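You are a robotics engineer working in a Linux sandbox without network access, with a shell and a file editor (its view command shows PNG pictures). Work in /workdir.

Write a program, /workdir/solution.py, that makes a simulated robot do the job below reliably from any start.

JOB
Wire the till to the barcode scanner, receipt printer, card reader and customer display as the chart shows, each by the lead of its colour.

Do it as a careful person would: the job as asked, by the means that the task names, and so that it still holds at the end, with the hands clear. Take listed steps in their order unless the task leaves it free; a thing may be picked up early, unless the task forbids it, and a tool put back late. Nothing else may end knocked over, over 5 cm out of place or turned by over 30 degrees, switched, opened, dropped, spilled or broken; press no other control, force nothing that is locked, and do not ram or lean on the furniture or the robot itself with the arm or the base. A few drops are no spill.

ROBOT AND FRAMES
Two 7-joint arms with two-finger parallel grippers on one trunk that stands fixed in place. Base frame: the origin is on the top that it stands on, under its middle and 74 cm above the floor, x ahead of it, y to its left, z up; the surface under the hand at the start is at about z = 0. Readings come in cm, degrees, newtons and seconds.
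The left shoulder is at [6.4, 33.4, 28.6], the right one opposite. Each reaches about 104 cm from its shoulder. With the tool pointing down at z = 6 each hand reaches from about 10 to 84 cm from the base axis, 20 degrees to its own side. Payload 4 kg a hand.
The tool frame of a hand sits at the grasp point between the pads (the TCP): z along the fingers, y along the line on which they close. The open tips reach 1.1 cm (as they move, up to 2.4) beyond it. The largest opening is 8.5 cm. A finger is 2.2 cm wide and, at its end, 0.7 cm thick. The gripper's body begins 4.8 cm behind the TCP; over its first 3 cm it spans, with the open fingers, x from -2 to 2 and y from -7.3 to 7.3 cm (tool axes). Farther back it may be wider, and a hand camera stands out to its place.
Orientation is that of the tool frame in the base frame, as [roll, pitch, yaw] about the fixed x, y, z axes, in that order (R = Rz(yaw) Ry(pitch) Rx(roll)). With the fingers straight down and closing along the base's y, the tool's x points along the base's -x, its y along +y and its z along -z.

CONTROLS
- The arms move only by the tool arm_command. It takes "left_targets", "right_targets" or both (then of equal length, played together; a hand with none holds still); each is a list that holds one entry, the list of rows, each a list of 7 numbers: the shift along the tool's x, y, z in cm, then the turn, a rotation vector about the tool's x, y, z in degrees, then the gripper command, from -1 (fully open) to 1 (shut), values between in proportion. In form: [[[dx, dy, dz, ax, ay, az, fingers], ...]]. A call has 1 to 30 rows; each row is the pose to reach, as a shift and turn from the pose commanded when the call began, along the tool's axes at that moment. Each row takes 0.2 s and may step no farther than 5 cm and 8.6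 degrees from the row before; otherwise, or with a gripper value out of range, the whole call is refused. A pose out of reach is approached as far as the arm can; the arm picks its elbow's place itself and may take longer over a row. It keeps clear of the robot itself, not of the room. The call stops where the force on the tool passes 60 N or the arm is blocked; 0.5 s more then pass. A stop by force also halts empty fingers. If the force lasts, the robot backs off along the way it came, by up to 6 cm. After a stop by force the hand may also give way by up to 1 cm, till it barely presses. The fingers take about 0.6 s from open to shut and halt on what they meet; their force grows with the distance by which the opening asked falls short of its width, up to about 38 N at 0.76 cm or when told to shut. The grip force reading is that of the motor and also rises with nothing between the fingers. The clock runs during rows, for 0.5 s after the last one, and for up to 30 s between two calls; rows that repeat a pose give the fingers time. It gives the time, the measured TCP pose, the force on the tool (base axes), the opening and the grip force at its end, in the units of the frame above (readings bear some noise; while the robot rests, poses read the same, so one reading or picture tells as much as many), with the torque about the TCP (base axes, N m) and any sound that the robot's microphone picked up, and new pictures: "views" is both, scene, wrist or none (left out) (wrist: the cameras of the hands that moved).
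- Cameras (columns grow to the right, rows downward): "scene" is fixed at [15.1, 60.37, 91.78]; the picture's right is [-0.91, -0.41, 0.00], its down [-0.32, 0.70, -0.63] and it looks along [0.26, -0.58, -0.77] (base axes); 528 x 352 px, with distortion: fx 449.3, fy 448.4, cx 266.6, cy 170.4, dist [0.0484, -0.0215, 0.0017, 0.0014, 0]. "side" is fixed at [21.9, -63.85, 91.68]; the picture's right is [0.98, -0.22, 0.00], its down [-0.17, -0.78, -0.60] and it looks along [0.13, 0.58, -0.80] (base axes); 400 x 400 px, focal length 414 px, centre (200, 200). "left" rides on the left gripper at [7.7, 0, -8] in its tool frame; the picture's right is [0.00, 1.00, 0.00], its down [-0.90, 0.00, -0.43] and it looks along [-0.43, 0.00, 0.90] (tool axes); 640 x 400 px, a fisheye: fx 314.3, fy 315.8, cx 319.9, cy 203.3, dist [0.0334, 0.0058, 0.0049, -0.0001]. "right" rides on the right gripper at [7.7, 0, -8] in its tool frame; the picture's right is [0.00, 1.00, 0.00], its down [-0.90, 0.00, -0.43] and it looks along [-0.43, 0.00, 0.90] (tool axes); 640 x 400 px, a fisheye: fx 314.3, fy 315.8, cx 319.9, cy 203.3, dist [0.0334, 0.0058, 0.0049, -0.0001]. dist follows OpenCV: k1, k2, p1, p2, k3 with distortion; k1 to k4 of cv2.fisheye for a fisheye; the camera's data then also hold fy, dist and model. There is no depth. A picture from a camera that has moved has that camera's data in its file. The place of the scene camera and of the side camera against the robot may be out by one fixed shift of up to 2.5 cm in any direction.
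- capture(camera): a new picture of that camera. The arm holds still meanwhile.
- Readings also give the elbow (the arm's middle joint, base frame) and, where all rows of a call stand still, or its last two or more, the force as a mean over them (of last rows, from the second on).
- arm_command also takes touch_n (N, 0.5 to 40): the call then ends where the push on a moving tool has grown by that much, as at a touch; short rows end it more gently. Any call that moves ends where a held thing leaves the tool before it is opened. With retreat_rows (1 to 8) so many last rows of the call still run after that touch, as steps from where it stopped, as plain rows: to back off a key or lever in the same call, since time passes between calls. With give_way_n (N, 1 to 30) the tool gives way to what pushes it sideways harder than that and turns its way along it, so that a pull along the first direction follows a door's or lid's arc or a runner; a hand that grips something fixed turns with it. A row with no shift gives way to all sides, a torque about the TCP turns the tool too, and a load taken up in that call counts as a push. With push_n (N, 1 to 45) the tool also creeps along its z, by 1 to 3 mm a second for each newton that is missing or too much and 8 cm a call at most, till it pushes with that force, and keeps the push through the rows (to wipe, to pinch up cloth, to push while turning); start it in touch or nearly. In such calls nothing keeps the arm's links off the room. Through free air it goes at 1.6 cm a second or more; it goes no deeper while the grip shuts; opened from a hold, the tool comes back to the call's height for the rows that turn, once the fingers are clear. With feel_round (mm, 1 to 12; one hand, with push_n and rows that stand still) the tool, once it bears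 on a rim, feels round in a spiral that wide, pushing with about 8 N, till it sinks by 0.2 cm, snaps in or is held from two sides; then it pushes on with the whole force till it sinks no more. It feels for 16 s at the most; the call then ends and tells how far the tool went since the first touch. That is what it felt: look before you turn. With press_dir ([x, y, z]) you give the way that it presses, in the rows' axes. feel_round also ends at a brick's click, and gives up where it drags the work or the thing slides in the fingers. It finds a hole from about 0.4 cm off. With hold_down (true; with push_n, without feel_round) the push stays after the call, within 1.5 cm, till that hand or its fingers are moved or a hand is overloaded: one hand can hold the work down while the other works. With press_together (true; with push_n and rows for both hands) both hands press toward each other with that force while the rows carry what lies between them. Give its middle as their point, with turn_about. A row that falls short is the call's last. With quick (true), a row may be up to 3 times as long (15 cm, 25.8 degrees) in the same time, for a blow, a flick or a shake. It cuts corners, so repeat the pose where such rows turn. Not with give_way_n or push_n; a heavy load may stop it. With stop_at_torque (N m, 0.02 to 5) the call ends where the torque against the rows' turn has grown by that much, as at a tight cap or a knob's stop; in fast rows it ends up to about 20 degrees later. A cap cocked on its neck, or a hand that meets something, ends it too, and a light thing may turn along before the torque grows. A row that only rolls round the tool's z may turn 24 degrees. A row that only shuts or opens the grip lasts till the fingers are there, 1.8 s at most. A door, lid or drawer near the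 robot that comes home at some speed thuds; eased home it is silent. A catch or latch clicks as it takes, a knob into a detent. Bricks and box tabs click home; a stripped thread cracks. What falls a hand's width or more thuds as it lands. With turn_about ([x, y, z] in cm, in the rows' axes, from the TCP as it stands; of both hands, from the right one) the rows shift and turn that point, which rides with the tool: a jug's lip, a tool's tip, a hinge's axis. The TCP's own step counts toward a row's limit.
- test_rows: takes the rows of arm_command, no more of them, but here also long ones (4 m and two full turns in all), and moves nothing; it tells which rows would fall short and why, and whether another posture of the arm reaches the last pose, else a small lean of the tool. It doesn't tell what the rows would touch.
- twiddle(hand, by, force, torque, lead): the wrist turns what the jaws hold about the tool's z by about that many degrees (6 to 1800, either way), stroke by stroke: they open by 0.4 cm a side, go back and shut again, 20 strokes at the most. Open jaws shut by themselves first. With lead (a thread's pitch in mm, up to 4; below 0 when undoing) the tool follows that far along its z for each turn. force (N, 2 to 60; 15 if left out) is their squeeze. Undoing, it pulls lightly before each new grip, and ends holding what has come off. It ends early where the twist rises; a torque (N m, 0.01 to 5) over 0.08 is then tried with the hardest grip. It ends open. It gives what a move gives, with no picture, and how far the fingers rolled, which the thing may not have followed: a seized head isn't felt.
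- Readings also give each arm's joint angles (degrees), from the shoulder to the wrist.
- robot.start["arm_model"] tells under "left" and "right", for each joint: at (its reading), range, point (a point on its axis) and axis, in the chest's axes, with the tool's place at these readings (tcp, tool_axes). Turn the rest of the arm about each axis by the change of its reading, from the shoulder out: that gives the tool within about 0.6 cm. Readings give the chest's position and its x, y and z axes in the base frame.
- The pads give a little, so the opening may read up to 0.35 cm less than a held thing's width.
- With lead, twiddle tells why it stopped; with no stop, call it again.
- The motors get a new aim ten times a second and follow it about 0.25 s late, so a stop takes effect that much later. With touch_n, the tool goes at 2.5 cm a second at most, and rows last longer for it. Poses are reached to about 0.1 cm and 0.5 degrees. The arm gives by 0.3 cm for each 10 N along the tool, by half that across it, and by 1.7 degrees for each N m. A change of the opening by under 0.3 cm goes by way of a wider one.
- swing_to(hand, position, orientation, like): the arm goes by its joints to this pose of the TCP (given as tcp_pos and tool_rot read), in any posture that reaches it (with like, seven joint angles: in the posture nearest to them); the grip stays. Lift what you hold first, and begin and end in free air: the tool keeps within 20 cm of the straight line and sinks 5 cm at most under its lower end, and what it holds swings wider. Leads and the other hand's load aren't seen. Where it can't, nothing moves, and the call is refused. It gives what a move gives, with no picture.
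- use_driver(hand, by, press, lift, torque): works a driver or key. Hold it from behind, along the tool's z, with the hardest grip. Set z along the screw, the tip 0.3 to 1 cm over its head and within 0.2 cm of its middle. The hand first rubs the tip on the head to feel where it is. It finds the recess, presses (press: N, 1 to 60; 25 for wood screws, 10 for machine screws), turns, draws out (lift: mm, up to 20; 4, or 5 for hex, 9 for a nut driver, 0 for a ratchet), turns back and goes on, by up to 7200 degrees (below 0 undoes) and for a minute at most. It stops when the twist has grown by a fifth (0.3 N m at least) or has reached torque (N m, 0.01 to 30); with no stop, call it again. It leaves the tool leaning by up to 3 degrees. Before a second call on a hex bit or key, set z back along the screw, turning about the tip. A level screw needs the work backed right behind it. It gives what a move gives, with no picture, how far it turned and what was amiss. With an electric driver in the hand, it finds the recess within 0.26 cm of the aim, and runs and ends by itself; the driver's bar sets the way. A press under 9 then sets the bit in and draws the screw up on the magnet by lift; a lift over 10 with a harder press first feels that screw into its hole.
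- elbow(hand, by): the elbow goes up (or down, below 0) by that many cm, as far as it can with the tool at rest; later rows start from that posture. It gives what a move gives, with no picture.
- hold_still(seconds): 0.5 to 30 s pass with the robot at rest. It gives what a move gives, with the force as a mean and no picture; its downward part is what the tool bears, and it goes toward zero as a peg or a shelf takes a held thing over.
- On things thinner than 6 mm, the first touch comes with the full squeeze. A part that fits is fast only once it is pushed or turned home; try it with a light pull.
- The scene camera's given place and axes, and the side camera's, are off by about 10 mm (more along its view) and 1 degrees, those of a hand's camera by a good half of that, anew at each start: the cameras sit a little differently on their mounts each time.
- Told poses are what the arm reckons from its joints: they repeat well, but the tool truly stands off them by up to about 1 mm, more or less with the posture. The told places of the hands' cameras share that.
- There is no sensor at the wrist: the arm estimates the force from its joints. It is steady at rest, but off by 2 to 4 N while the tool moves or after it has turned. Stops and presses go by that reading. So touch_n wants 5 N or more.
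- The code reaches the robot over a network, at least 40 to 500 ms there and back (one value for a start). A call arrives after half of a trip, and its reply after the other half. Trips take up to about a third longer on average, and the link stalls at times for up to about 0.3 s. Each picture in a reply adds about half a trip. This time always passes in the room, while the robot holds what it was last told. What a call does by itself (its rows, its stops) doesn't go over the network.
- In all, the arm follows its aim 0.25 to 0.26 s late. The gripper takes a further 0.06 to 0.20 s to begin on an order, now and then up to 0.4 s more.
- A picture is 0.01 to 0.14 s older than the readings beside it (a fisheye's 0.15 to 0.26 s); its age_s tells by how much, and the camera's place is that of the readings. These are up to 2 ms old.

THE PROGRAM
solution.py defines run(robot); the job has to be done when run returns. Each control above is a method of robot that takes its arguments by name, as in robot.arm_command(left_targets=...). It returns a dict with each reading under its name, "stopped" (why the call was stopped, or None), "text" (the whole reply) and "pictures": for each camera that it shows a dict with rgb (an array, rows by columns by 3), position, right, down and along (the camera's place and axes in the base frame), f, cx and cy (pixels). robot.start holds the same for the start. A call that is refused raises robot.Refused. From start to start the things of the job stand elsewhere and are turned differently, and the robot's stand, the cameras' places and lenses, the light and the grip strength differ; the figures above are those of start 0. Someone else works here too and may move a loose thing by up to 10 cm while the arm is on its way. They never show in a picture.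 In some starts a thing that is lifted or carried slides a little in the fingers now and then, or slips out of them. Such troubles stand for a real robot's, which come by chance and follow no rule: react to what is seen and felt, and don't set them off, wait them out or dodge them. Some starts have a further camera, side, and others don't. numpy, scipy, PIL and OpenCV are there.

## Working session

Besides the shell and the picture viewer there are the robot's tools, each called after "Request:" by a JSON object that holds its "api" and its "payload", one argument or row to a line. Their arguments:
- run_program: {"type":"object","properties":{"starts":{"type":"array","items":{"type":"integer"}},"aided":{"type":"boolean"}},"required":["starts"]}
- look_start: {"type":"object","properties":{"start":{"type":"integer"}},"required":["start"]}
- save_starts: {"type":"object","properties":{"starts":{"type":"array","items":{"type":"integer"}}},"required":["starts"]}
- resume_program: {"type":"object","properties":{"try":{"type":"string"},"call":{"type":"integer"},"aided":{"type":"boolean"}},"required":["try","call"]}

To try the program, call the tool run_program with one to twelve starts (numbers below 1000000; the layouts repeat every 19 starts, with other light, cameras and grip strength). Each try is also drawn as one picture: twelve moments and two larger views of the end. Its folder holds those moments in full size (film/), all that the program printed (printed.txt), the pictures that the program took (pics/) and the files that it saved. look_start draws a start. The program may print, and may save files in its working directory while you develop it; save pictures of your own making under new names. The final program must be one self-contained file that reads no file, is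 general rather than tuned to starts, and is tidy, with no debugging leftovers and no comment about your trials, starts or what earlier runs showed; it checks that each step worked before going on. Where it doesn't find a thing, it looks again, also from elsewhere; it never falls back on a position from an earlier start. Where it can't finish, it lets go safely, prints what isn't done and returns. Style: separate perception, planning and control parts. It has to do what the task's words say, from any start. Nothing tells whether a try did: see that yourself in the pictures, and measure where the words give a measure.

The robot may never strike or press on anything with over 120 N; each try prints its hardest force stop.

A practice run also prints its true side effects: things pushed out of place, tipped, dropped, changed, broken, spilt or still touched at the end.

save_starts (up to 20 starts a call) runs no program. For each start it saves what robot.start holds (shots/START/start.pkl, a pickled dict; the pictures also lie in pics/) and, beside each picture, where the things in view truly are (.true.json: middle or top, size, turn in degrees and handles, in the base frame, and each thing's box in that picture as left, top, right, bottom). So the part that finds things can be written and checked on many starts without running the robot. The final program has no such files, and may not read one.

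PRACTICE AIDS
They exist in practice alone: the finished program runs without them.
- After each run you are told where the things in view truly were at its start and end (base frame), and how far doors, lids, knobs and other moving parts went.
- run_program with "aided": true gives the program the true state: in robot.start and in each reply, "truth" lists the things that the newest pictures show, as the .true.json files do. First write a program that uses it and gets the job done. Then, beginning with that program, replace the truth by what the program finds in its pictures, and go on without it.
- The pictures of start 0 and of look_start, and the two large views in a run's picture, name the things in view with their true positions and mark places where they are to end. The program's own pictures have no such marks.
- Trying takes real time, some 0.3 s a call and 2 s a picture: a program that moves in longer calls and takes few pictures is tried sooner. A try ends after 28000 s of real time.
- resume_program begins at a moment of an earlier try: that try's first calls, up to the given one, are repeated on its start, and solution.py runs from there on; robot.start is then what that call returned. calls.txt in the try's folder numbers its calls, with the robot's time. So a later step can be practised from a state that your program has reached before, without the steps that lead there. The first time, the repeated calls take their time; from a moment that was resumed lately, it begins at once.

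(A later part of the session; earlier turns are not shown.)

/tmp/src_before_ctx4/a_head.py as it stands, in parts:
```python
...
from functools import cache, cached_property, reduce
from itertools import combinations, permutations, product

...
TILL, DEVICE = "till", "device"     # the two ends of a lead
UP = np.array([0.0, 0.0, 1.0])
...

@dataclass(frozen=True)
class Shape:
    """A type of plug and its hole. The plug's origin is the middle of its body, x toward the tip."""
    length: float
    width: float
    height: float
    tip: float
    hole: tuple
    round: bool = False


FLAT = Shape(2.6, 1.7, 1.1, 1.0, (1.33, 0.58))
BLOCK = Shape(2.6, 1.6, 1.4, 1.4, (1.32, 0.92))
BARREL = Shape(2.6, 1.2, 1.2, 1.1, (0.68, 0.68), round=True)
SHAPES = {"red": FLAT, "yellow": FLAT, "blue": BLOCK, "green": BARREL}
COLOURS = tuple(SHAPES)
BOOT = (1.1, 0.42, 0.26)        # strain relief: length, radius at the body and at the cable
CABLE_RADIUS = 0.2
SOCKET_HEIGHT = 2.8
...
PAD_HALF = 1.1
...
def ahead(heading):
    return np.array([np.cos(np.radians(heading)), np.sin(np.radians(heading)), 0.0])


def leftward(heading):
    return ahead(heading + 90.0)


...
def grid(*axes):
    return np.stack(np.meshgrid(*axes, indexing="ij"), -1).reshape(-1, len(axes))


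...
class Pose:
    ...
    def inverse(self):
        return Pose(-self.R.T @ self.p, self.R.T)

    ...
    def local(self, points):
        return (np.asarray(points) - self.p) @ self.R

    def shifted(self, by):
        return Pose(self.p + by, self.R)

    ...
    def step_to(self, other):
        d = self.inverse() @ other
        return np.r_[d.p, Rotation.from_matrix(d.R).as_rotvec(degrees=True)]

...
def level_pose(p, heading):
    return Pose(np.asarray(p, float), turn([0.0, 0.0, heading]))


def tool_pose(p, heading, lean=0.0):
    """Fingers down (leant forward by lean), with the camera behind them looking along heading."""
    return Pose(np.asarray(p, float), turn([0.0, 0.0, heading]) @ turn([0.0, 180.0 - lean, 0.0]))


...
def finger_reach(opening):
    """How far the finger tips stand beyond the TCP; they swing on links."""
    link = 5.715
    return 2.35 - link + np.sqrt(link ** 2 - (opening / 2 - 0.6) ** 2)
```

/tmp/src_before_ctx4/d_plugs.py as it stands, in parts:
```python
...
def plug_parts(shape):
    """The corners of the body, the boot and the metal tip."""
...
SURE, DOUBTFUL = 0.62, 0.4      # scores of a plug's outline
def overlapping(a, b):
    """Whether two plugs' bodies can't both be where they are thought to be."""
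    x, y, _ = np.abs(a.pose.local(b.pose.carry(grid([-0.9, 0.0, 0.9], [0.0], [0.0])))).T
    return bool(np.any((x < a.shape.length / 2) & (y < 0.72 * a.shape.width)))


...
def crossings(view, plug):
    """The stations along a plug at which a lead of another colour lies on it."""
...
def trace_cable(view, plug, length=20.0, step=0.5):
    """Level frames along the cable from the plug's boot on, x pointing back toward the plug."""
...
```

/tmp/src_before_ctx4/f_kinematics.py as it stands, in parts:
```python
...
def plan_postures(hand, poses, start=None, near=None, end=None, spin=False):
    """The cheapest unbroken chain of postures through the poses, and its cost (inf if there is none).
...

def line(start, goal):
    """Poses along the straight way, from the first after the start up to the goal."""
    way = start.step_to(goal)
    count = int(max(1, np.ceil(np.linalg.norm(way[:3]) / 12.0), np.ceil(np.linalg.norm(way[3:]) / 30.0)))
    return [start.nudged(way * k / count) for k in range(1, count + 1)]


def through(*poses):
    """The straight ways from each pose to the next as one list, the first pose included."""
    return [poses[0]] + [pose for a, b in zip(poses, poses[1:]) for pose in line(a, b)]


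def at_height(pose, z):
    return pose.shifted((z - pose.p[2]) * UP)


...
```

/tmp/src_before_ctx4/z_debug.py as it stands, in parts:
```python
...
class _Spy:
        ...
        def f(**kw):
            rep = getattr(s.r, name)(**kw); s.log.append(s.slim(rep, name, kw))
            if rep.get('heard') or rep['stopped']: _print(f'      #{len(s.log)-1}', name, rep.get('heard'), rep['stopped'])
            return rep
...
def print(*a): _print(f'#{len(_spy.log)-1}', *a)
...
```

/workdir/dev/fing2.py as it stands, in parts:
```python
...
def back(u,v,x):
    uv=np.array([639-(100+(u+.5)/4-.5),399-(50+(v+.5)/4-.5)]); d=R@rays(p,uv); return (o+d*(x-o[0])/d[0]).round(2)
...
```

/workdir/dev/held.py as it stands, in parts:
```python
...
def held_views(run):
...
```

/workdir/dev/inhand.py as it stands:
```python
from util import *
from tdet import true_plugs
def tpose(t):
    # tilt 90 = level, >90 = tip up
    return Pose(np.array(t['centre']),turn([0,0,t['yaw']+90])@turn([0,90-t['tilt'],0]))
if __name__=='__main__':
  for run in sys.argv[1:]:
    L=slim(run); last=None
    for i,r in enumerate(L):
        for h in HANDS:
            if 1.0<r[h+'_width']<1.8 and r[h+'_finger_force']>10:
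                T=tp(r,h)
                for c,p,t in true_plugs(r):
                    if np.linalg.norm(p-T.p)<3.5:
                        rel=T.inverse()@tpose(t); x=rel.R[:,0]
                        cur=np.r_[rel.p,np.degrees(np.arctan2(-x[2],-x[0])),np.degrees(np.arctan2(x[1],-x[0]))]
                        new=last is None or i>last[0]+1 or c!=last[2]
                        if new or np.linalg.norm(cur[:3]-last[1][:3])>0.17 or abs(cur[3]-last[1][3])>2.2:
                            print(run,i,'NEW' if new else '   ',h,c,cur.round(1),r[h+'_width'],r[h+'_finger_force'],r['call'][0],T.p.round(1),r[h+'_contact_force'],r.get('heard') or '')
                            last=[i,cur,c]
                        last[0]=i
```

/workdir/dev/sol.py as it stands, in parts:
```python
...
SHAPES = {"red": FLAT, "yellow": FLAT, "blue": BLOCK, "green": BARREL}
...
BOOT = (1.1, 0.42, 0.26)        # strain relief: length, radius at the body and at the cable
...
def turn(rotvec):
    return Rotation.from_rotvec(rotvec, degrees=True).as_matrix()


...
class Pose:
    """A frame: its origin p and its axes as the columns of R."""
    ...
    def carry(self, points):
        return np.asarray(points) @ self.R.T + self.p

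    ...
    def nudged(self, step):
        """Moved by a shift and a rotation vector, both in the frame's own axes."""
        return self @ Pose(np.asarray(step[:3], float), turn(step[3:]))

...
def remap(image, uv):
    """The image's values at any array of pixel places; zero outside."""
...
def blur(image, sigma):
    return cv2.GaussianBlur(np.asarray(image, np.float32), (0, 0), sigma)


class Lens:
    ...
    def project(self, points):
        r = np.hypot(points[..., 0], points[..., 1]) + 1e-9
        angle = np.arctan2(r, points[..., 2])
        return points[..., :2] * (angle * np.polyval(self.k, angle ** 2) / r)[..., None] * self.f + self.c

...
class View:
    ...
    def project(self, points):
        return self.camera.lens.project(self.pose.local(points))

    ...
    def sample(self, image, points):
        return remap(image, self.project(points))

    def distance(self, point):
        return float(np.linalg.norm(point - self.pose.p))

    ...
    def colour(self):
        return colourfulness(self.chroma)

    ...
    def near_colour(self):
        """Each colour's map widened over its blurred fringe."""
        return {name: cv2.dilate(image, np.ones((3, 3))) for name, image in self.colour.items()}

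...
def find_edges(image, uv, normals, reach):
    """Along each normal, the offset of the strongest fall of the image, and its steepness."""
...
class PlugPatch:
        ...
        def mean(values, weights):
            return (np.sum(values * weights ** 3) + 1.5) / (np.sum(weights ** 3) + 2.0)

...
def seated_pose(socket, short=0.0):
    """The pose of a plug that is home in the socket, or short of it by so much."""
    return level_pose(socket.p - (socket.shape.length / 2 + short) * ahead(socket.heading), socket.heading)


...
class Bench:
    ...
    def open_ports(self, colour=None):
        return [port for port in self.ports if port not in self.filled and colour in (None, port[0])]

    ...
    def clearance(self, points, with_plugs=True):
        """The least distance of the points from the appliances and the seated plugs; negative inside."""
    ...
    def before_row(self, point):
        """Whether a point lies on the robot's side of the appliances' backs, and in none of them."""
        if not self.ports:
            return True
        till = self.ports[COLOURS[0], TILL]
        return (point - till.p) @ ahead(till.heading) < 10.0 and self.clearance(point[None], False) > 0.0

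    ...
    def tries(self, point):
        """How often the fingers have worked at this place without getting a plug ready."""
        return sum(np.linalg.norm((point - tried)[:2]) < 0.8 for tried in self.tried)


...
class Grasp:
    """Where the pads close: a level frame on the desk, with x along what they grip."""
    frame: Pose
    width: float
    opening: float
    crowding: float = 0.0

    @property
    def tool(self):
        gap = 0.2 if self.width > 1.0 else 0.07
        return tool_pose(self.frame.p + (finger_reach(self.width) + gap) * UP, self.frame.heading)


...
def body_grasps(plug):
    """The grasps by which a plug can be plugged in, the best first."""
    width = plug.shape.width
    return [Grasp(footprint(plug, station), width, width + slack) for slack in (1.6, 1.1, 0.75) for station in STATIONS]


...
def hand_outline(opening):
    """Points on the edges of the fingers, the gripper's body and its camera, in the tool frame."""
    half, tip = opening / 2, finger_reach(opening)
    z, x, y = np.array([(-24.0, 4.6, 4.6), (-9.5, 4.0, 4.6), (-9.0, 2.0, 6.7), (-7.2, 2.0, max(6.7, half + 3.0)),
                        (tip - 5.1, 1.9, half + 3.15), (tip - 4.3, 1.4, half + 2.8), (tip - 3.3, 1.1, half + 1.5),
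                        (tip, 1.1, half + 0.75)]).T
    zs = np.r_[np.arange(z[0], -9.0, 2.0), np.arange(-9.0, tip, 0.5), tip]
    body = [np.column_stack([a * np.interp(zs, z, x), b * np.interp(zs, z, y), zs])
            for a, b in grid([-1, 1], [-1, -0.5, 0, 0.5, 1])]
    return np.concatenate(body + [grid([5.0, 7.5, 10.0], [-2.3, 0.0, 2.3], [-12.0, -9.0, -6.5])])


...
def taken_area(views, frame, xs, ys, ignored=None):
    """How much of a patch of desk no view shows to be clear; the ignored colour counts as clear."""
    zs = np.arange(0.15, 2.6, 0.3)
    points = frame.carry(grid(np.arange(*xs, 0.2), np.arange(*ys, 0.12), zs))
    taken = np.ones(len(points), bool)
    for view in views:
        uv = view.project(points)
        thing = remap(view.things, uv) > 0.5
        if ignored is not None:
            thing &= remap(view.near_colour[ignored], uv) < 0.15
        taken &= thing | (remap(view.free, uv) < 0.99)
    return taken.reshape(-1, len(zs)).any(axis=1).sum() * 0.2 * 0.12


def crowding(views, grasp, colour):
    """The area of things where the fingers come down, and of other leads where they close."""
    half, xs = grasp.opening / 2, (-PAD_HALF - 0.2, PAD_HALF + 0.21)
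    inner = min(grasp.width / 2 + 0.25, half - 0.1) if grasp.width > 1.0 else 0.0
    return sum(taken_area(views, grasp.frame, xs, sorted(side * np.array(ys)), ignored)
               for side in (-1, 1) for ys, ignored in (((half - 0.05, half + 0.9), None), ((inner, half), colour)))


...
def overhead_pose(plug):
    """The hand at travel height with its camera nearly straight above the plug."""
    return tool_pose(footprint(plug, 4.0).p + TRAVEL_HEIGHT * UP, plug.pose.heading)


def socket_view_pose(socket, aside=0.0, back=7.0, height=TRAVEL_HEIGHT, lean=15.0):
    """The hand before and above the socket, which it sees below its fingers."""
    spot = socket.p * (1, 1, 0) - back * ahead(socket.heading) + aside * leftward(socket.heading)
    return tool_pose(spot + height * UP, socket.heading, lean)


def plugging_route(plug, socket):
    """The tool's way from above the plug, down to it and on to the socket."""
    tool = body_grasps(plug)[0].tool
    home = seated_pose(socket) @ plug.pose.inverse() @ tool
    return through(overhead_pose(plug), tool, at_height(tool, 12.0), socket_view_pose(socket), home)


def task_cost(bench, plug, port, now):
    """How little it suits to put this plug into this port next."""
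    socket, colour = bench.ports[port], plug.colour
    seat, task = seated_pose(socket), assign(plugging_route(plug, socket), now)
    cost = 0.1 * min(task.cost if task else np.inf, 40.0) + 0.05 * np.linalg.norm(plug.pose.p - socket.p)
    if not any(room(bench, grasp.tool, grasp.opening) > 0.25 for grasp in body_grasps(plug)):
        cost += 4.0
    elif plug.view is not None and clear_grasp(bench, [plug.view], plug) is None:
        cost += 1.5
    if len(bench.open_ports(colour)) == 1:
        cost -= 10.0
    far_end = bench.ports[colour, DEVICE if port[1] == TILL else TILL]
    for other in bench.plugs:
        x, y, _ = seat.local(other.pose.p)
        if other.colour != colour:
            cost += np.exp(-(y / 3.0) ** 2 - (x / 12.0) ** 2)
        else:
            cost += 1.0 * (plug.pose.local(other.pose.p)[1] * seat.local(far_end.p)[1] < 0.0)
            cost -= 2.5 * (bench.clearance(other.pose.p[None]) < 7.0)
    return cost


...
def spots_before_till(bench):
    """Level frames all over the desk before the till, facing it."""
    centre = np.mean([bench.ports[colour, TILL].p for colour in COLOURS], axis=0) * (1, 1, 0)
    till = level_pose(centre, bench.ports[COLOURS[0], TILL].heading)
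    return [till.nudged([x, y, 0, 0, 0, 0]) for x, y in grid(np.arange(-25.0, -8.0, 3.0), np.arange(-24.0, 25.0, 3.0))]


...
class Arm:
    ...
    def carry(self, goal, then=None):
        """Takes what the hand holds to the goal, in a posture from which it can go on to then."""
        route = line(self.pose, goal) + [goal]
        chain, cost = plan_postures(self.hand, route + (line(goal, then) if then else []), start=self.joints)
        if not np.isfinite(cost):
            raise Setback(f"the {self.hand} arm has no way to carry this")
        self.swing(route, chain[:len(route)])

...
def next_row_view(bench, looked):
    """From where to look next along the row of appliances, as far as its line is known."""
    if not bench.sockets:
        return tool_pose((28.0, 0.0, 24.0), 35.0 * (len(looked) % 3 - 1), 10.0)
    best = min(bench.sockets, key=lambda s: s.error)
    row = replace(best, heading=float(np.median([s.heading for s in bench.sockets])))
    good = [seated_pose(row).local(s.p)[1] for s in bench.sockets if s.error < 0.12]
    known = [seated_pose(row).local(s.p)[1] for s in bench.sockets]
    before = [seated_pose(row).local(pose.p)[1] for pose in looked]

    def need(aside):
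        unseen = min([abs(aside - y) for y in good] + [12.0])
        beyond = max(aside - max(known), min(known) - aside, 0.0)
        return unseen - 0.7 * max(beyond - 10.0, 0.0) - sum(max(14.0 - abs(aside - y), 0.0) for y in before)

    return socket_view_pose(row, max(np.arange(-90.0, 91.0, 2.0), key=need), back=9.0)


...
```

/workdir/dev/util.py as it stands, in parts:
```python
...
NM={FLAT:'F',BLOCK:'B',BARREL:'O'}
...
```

```bash
cd /workdir; cat dev/held.py; cat > dev/tmarks.py <<'E'
from held import *
import collections
res=collections.defaultdict(list)
for run in sys.argv[1:]:
  nom={}
  for run,g,i,view,c,rel in held_views(run):
    shape=s=SHAPES[c]; body=rel.nudged([-(s.tip-1.1)/2,0,0,0,0,0]); x=rel.R[:,0]
    if g not in nom: nom[g]=Pose(np.array([body.p[0],0,view.tool.p[2]-s.height/2]),turn([0,180,0])); continue
    pitch=np.degrees(np.arctan2(-x[2],-x[0]))
    if abs(pitch)>1.2 or abs(body.p[2]-nom[g].p[2])>0.1: continue
    pose=view.tool@nom[g]
    half, top = shape.length / 2 + 0.04, shape.height / 2 - 0.04
    marks = np.array([(half, 0.0, top), (-half, 0.0, -0.3 if shape.round else -top), (-half - BOOT[0], 0.0, 0.0)])
    level = np.percentile(view.sample(view.colour[c], pose.carry(np.linspace(marks[0], marks[2], 20))), 70)
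    image = np.clip(1.25 * view.colour[c] / level - 0.15, 0.0, 1.0)
    scale = view.camera.lens.f[0] / view.distance(pose.p)
    strips = (0.2 if shape.round else 0.45, shape.width / 2 - 0.05, 0.55)
    offsets = [0.0]
    for uv, strip, sign, reach in zip(view.project(pose.carry(marks)), strips, (1, -1, -1), (16.0, 7.0, 6.0)):
        profile = cv2.blur(image, (2 * round(strip * scale) + 1, 1))
        offset, _ = find_edges(sign * blur(profile, 0.8), uv[None] + (0.0, offsets[-1]), np.array([[0.0, 1.0]]), reach)
        offsets.append(offsets[-1] + offset[0])
    per=(view.project(pose.carry(marks+(0.1,0,0)))-view.project(pose.carry(marks)))[:,1]*10
    res[NM[s]].append(np.array(offsets[1:])/per)
for k,v in res.items(): print(k,len(v),np.mean(v,0).round(3),np.std(v,0).round(3))
E
python dev/tmarks.py 7 8s12 8s2 8s5
```

```text
from util import *
from tdet import true_plugs
from inhand import tpose
def held_views(run):
    L,V=allviews(run); out=[]; grp=0; prev=-9
    for i,r in enumerate(L):
        hs=[h for h in HANDS if 1.0<r[h+'_width']<1.8 and r[h+'_finger_force']>10]
        if not hs: continue
        if i!=prev+1: grp+=1
        prev=i
        if i in V and V[i].hand==hs[0]:
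            v=V[i]
            for c,p,t in true_plugs(r):
                if np.linalg.norm(p-v.tool.p)<3.5: out.append((run,grp,i,v,c,tp(r,v.hand).inverse()@tpose(t)))
    return out
def zoom(v,sc=3.0,w=66,h=130):
    c=v.project(v.tool.carry([0.3,0,2.0]))
    M=np.array([[-sc,0,w*sc/2+sc*c[0]],[0,-sc,h*sc/2+sc*c[1]]])
    return cv2.warpAffine((255*(v.rgb[...,::-1]/255)**.7).astype(np.uint8),M,(int(w*sc),int(h*sc)),flags=cv2.INTER_CUBIC)
if __name__=='__main__':
    ims=[]
    for run in sys.argv[1:]:
        for run,g,i,v,c,rel in held_views(run):
            im=zoom(v,2.6); x=rel.R[:,0]
            cv2.putText(im,f'{run}#{i} {np.degrees(np.arctan2(-x[2],-x[0])):.0f}',(3,14),0,.5,(0,255,255),1); ims.append(im)
    montage(ims[:54],9)
O 6 [-0.019 -0.123 -0.137] [0.023 0.023 0.025]
F 23 [-0.159 -0.061 -0.097] [0.05  0.061 0.036]
B 7 [-0.17  -0.02  -0.139] [0.044 0.036 0.035]
```

```bash
cd /workdir; python - <<'E'
s=open('src/d_plugs.py').read()
old=s[s.index("    half, top = shape.length / 2 + 0.04"):s.index("    level = np.percentile")]
new='''    half, top = shape.length / 2, shape.height / 2 - 0.04
    front, rear = ((half + 0.02, 0.0, top), (-half - 0.16, 0.0, -0.3)) if shape.round else (
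        (half - 0.12, 0.0, top), (-half - 0.09, 0.0, -top))
    marks = np.array([front, rear, (-half - BOOT[0] - 0.16, 0.0, 0.0)])
'''
s=s.replace(old,new)
open('src/d_plugs.py','w').write(s)

s=open('src/f_kinematics.py').read()
a=s.index("@dataclass\nclass Assignment")
s=s[:a]+'''@dataclass
class Assignment:
    """A hand for a route, and the posture to begin it in."""
    hand: str
    route: list
    joints: np.ndarray
    cost: float


def assign(route, now):
    """The hand that best follows the route, given both arms' joint angles now; None if neither can."""
    plans = {hand: plan_postures(hand, route, near=now[hand]) for hand in now}
    hand = min(plans, key=lambda h: plans[h][1])
    chain, cost = plans[hand]
    return Assignment(hand, route, chain[0], cost) if np.isfinite(cost) else None
'''
s=s.replace('''def line(start, goal):
    """Poses along the straight way, from the first after the start up to the goal."""
    way = start.step_to(goal)
    count = int(max(1, np.ceil(np.linalg.norm(way[:3]) / 12.0), np.ceil(np.linalg.norm(way[3:]) / 30.0)))''','''def line(start, goal, pace=12.0):
    """Poses along the straight way, from the first after the start up to the goal."""
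    way = start.step_to(goal)
    count = int(np.ceil(max(1.0, np.linalg.norm(way[:3]) / pace, np.linalg.norm(way[3:]) / (2.5 * pace))))''')
s=s.replace('''def through(*poses):
    """The straight ways from each pose to the next as one list, the first pose included."""
    return [poses[0]] + [pose for a, b in zip(poses, poses[1:]) for pose in line(a, b)]''','''def through(*poses, pace=12.0):
    """The straight ways from each pose to the next as one list, the first pose included."""
    return [poses[0]] + [pose for a, b in zip(poses, poses[1:]) for pose in line(a, b, pace)]''')
open('src/f_kinematics.py','w').write(s)
E
cat > src/g_grasps.py <<'E'

# ======================================================================================
# Planning: grasps
# ======================================================================================

TRAVEL_HEIGHT = 18.0
STATIONS = (-0.35, -0.1, -0.7, -1.0, -1.3)      # of the pads along a plug that is to be plugged in
CROWDED = 0.12                                  # cm2 of other things that a grasp may disregard


@dataclass
class Grasp:
    """Where the pads close: a level frame on the desk, with x along what they grip."""
    frame: Pose
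    width: float
    opening: float
    crowding: float = 0.0

    @property
    def on_body(self):
        return self.width > 2 * BOOT[1]

    @property
    def tool(self):
        """The tips reach nearly to the desk, but pass over any cables that lie beside a plug's body."""
        gap = 0.07 if not self.on_body else 0.2 if self.crowding < CROWDED else min(0.5, self.width / 3)
        return tool_pose(self.frame.p + (finger_reach(self.width) + gap) * UP, self.frame.heading)


def footprint(plug, along=0.0):
    return level_pose(plug.pose.p * (1, 1, 0) + along * ahead(plug.pose.heading), plug.pose.heading)


def body_grasps(plug, stations=STATIONS):
    """The grasps by which a plug can be plugged in, the best first."""
    width = plug.shape.width
    return [Grasp(footprint(plug, station), width, width + slack) for slack in (1.6, 1.1, 0.75) for station in stations]


def handling_grasps(plug, cable):
    """All grasps by which a plug can be moved about, the best first: its body, its boot, its cable."""
    rear = [Grasp(frame, 2 * CABLE_RADIUS, opening) for frame in cable for opening in (2.4, 1.6)]
    return body_grasps(plug) + rear[:4] + body_grasps(plug, (0.6, 1.2, 1.8, -1.8)) + rear[4:]


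@cache
def hand_outline(opening):
    """Points on the edges of the fingers, the gripper's body and its camera, in the tool frame."""
    half, tip = opening / 2, finger_reach(opening)
    z, x, y = np.array([(-24.0, 4.6, 4.6), (-9.5, 4.0, 4.6), (-9.0, 2.0, 6.7), (-7.2, 2.0, max(6.7, half + 3.0)),
                        (tip - 5.1, 1.9, half + 3.15), (tip - 4.3, 1.4, half + 2.8), (tip - 3.3, 1.1, half + 1.5),
                        (tip, 1.1, half + 0.75)]).T
    zs = np.r_[np.arange(z[0], -9.0, 2.0), np.arange(-9.0, tip, 0.5), tip]
    body = [np.column_stack([a * np.interp(zs, z, x), b * np.interp(zs, z, y), zs])
            for a, b in grid([-1, 1], [-1, -0.5, 0, 0.5, 1])]
    return np.concatenate(body + [grid([5.0, 7.5, 10.0], [-2.3, 0.0, 2.3], [-12.0, -9.0, -6.5])])


def room(bench, tools, opening):
    """How clear of the appliances and the seated plugs the hand stays in all of these poses."""
    return bench.clearance(np.concatenate([tool.carry(hand_outline(opening)) for tool in tools]))


def cornered(bench, plug):
    return not any(room(bench, [grasp.tool], grasp.opening) > 0.25 for grasp in body_grasps(plug))


def neighbours(bench, plug):
    """Points all over the other loose plugs."""
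    points = [np.zeros((0, 3))]
    for other in bench.plugs:
        if other.colour != plug.colour or not overlapping(other, plug):
            points += [other.pose.carry(part * share + part.mean(axis=0) * (1.0 - share))
                       for part in plug_parts(other.shape) for share in ((1, 1, 1), (0.3, 1, 1))]
    return np.concatenate(points)


def any_within(points, frame, half_length, half_width):
    return bool(np.any(np.all(np.abs(frame.local(points)[:, :2]) < (half_length, half_width), axis=1)))


def taken_area(views, frame, xs, ys, ignored=None, fine=True):
    """How much of a patch of desk no view shows to be clear; the ignored colour counts as clear."""
    dx, dy, zs = (0.2, 0.12, np.arange(0.15, 2.6, 0.3)) if fine else (0.3, 0.3, (0.2, 0.7))
    points = frame.carry(grid(np.arange(*xs, dx), np.arange(*ys, dy), zs))
    taken = np.ones(len(points), bool)
    for view in views:
        uv = view.project(points)
        thing = remap(view.things, uv) > 0.5
        if ignored is not None:
            thing &= remap(view.near_colour[ignored], uv) < 0.15
        taken &= thing | (remap(view.free, uv) < 0.99)
    return taken.reshape(-1, len(zs)).any(axis=1).sum() * dx * dy


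def crowding(views, grasp, colour):
    """The area of things where the fingers come down, and of other leads where they close."""
    half, xs = grasp.opening / 2, (-PAD_HALF - 0.2, PAD_HALF + 0.21)
    inner = min(grasp.width / 2 + 0.25, half - 0.1) if grasp.on_body else 0.0
    return sum(taken_area(views, grasp.frame, xs, sorted(side * np.array(ys)), ignored)
               for side in (-1, 1) for ys, ignored in (((half - 0.05, half + 0.9), None), ((inner, half), colour)))


def rated(bench, views, plug, grasps):
    """Those of the grasps for which the hand has room, each with its cost."""
    others, across = neighbours(bench, plug), plug.pose.carry(grid(crossings(views[0], plug), [0.0], [0.0]))
    for rank, grasp in enumerate(grasps):
        if room(bench, [grasp.tool], grasp.opening) > 0.25:
            grasp = replace(grasp, crowding=crowding(views, grasp, plug.colour))
            barred = (any_within(others, grasp.frame, PAD_HALF + 0.1, grasp.opening / 2 + 0.9)
                      or any_within(across, grasp.frame, PAD_HALF + 0.2, 1.0))
            yield (0.005 * rank + (0.3 if grasp.on_body else 1.0) * max(grasp.crowding - CROWDED, 0.0)
                   + 2.0 * barred + bench.tries(grasp.frame.p)), grasp


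def direct_grasp(bench, views, plug):
    """The best grasp for plugging in; None if the plug has to be moved first."""
    cost, grasp = min(rated(bench, views, plug, body_grasps(plug)), key=lambda r: r[0], default=(np.inf, None))
    return grasp if cost < 0.7 and plug.score > SURE else None


def lifting_route(plug, grasp):
    """The tool's way off the desk; it first draws back where the plug trails, or a lead lies on its front."""
    station = plug.pose.local(grasp.frame.p)[0]
    covered = np.any(crossings(plug.view, plug) > station) or station < -4.0
    return [grasp.tool, grasp.tool.shifted(-3.0 * covered * ahead(grasp.frame.heading) + 1.2 * UP)]


# ======================================================================================
# Planning: routes, and the order of work
# ======================================================================================

def overhead_pose(plug, turned=0.0):
    """The hand at travel height with its camera nearly straight above the plug."""
    heading = plug.pose.heading + turned
    return tool_pose(footprint(plug).p + 4.0 * ahead(heading) + TRAVEL_HEIGHT * UP, heading)


def socket_view_pose(socket, aside=0.0, back=7.0, height=TRAVEL_HEIGHT, lean=0.0):
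    """The hand before and above the socket, which it sees below its fingers."""
    spot = socket.p * (1, 1, 0) - back * ahead(socket.heading) + aside * leftward(socket.heading)
    return tool_pose(spot + height * UP, socket.heading, lean)


def next_row_view(bench, looked):
    """From where to look next along the row of appliances, as far as its line is known."""
    if not bench.sockets:
        return tool_pose((28.0, 0.0, 24.0), 35.0 * (len(looked) % 3 - 1), 10.0)
    best = min(bench.sockets, key=lambda s: s.error)
    row = replace(best, heading=float(np.median([s.heading for s in bench.sockets])))
    good = [seated_pose(row).local(s.p)[1] for s in bench.sockets if s.error < 0.12]
    known = [seated_pose(row).local(s.p)[1] for s in bench.sockets]
    before = [seated_pose(row).local(pose.p)[1] for pose in looked]

    def need(aside):
        unseen = min([abs(aside - y) for y in good] + [12.0])
        beyond = max(aside - max(known), min(known) - aside, 0.0)
        return unseen - 0.7 * max(beyond - 10.0, 0.0) - sum(max(14.0 - abs(aside - y), 0.0) for y in before)

    return socket_view_pose(row, max(np.arange(-90.0, 91.0, 2.0), key=need), back=9.0, lean=15.0)


def till_front(bench):
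    """A socket that stands for the middle of the till's front."""
    sockets = [bench.ports[colour, TILL] for colour in COLOURS]
    return replace(sockets[0], p=np.mean([socket.p for socket in sockets], axis=0))


def search_poses(bench):
    """Places from which to look down on the desk before the row, the likeliest first."""
    places = ((0, 10), (22, 10), (-22, 10), (10, 24), (-10, 24), (42, 10), (-42, 10), (30, 26), (-30, 26))
    return [socket_view_pose(till_front(bench), aside, back, 24.0, -12.0) for aside, back in places]


def plugging_route(plug, socket):
    """The tool's way from above the plug, down to it and on to the socket."""
    tool = body_grasps(plug)[0].tool
    home = seated_pose(socket) @ plug.pose.inverse() @ tool
    return through(overhead_pose(plug), tool, at_height(tool, 12.0), socket_view_pose(socket), home)


def task_cost(bench, plug, port, now):
    """How little it suits to put this plug into this port next."""
    socket, colour = bench.ports[port], plug.colour
    seat, task = seated_pose(socket), assign(plugging_route(plug, socket), now)
    cost = 0.1 * min(task.cost if task else np.inf, 40.0) + 0.05 * np.linalg.norm(plug.pose.p - socket.p)
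    cost += 4.0 if cornered(bench, plug) else 1.5 * (direct_grasp(bench, [plug.view], plug) is None)
    cost += 2.0 * (plug.score <= SURE) - 10.0 * (len(bench.open_ports(colour)) == 1)
    far_end = bench.ports[colour, DEVICE if port[1] == TILL else TILL]
    for other in bench.plugs:
        x, y, _ = seat.local(other.pose.p)
        if other.colour != colour:
            cost += np.exp(-(y / 3.0) ** 2 - (x / 12.0) ** 2)
        elif other is not plug:
            cost += 1.0 * (plug.pose.local(other.pose.p)[1] * seat.local(far_end.p)[1] < 0.0)
            cost -= 2.5 * (bench.clearance(other.pose.p[None], False) < 7.0)
    return cost


# ======================================================================================
# Planning: moving a plug to where it can be taken
# ======================================================================================

@dataclass
class Manoeuvre:
    """A plug moved on the desk, in a grasp or, with none, raked by the shut fingers."""
    cost: float
    task: Assignment
    route: list
    grasp: Grasp
    result: Plug


def frames_round(frame, trailing):
    """Level frames near one; for a plug that trails behind its cable, only those that draw it back."""
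    ways = ([(180.0 + bend, bend) for bend in range(-60, 61, 20)] if trailing
            else product(range(0, 360, 30), (0.0, -35.0, 35.0)))
    return [frame.nudged([*distance * ahead(bearing), 0.0, 0.0, twist])
            for (bearing, twist), distance in product(ways, (4.0, 6.0, 8.0, 11.0, 14.0))]


def frames_before_till(bench):
    """Level frames all over the desk before the till, facing it."""
    front = till_front(bench)
    middle = level_pose(front.p * (1, 1, 0), front.heading)
    return [middle.nudged([x, y, 0, 0, 0, 0]) for x, y in grid(np.arange(-25.0, -8.0, 3.0), np.arange(-30.0, 31.0, 3.0))]


def clear_spots(bench, views, plug, grasp, frames, origin):
    """Where the grasp could lay the plug down, the clearest and nearest to origin first: (grasp, plug) there."""
    others, spots = neighbours(bench, plug), []
    anchors = [bench.ports[port].p for port in bench.filled if port[0] == plug.colour]
    for frame in frames:
        grip, there = replace(grasp, frame=frame), replace(plug, pose=frame @ grasp.frame.inverse() @ plug.pose)
        if (bench.before_row(there.pose.p) and all(np.linalg.norm(frame.p - p) < LEAD_REACH for p in anchors)
                and room(bench, [grip.tool], grasp.opening) > 0.8 and room(bench, [body_grasps(there)[0].tool], 3.3) > 2.0):
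            way = origin.step_to(frame)
            cost = (taken_area(views, footprint(there), (-2.6, 2.8), (-2.4, 2.5), plug.colour, fine=False)
                    + taken_area(views, frame, (-1.4, 1.5), (-1.5, 1.6), plug.colour, fine=False)
                    + 0.3 * taken_area(views, footprint(there), (-1.8, 1.2), (-2.4, 2.5), fine=False)
                    + 6.0 * any_within(others, footprint(there), 3.5, 3.2) + 2.0 * bench.tries(there.pose.p)
                    + 0.12 * np.linalg.norm(way[:3]) + 0.008 * abs(way[5]))
            spots.append((cost, grip, there))
    return [spot[1:] for spot in sorted(spots, key=lambda spot: spot[0])]


def plan_shift(bench, plug, socket, now):
    """The best way to lift or draw a plug to where it can be taken to its socket; None if there is none."""
    views = [plug.view]
    grasps = sorted(rated(bench, views, plug, handling_grasps(plug, trace_cable(plug.view, plug))), key=lambda r: r[0])
    reachable = (r for r in grasps if assign(through(at_height(r[1].tool, TRAVEL_HEIGHT), r[1].tool), now))
    for cost, grasp in islice(reachable, 6):
        trailing = plug.pose.local(grasp.frame.p)[0] < -4.0
        for frames in (frames_round(grasp.frame, trailing), frames_before_till(bench)):
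            spots = clear_spots(bench, views, plug, grasp, frames, grasp.frame)
            useful = (spot for spot in spots[:60] if assign(plugging_route(spot[1], socket), now))
            for grip, there in islice(useful, 8):
                lift = np.clip(0.35 * np.linalg.norm(grip.frame.p - grasp.frame.p), 2.5, 10.0) * UP
                route = lifting_route(plug, grasp)
                route += [route[-1].shifted(lift * (not trailing)), grip.tool.shifted(lift), grip.tool]
                task = assign(through(at_height(route[0], TRAVEL_HEIGHT), *route), now)
                if task is not None and room(bench, through(*route, pace=2.0), grasp.width) > 0.2:
                    return Manoeuvre(cost, task, route, grasp, there)
    return None


def plan_rake(bench, plug, now):
    """The best way to scrape a plug away from a front with the shut fingers; None if there is none."""
    socket = min(bench.ports.values(), key=lambda s: np.linalg.norm(s.p - plug.pose.p))
    inward, options = ahead(socket.heading), []
    pull = -np.clip(8.0 - bench.clearance(plug.pose.p[None], False), 3.0, 7.0) * inward
    spots = [(footprint(plug, x).p, r) for x, r in ((0.0, plug.shape.width / 2), (-2.5, BOOT[2]), (1.8, 0.5))]
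    spots += [(frame.p, CABLE_RADIUS) for frame in trace_cable(plug.view, plug)[1:12:2]]
    for (rank, (spot, radius)), short in product(enumerate(spots), np.arange(0.0, 1.6, 0.15)):
        tips = spot + (radius + PAD_HALF + 0.25 - short) * inward + 0.3 * UP
        start = tool_pose(tips, socket.heading, 10.0).nudged([0, 0, -finger_reach(0.0), 0, 0, 0])
        if room(bench, line(start.shifted(-0.1 * pull), start.shifted(pull), pace=1.0), 0.0) > 0.15:
            swept = taken_area([plug.view], level_pose(spot, socket.heading), (-4.0, 2.8), (-1.0, 1.0), plug.colour)
            options.append((0.3 + 0.6 * short + 0.04 * rank + 0.05 * swept + bench.tries(start.p), start))
    for cost, start in sorted(options, key=lambda option: option[0])[:6]:
        route = [start, start.shifted(pull)]
        task = assign(through(at_height(start, TRAVEL_HEIGHT), *route), now)
        if task is not None:
            return Manoeuvre(cost, task, route, None, replace(plug, pose=plug.pose.shifted(0.7 * pull)))
    return None


def plan_manoeuvre(bench, plug, socket, now):
    options = [plan_shift(bench, plug, socket, now), plan_rake(bench, plug, now) if cornered(bench, plug) else None]
    return min(filter(None, options), key=lambda manoeuvre: manoeuvre.cost, default=None)
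E
sed -i 's/^from itertools import combinations, permutations, product/from itertools import combinations, islice, permutations, product/; s/^CABLE_RADIUS = 0.2$/CABLE_RADIUS = 0.2\nLEAD_REACH = 45.0               # how far apart the two plugs of a lead may be taken/' src/a_head.py; dev/build.sh
```

```text
(no output)
```

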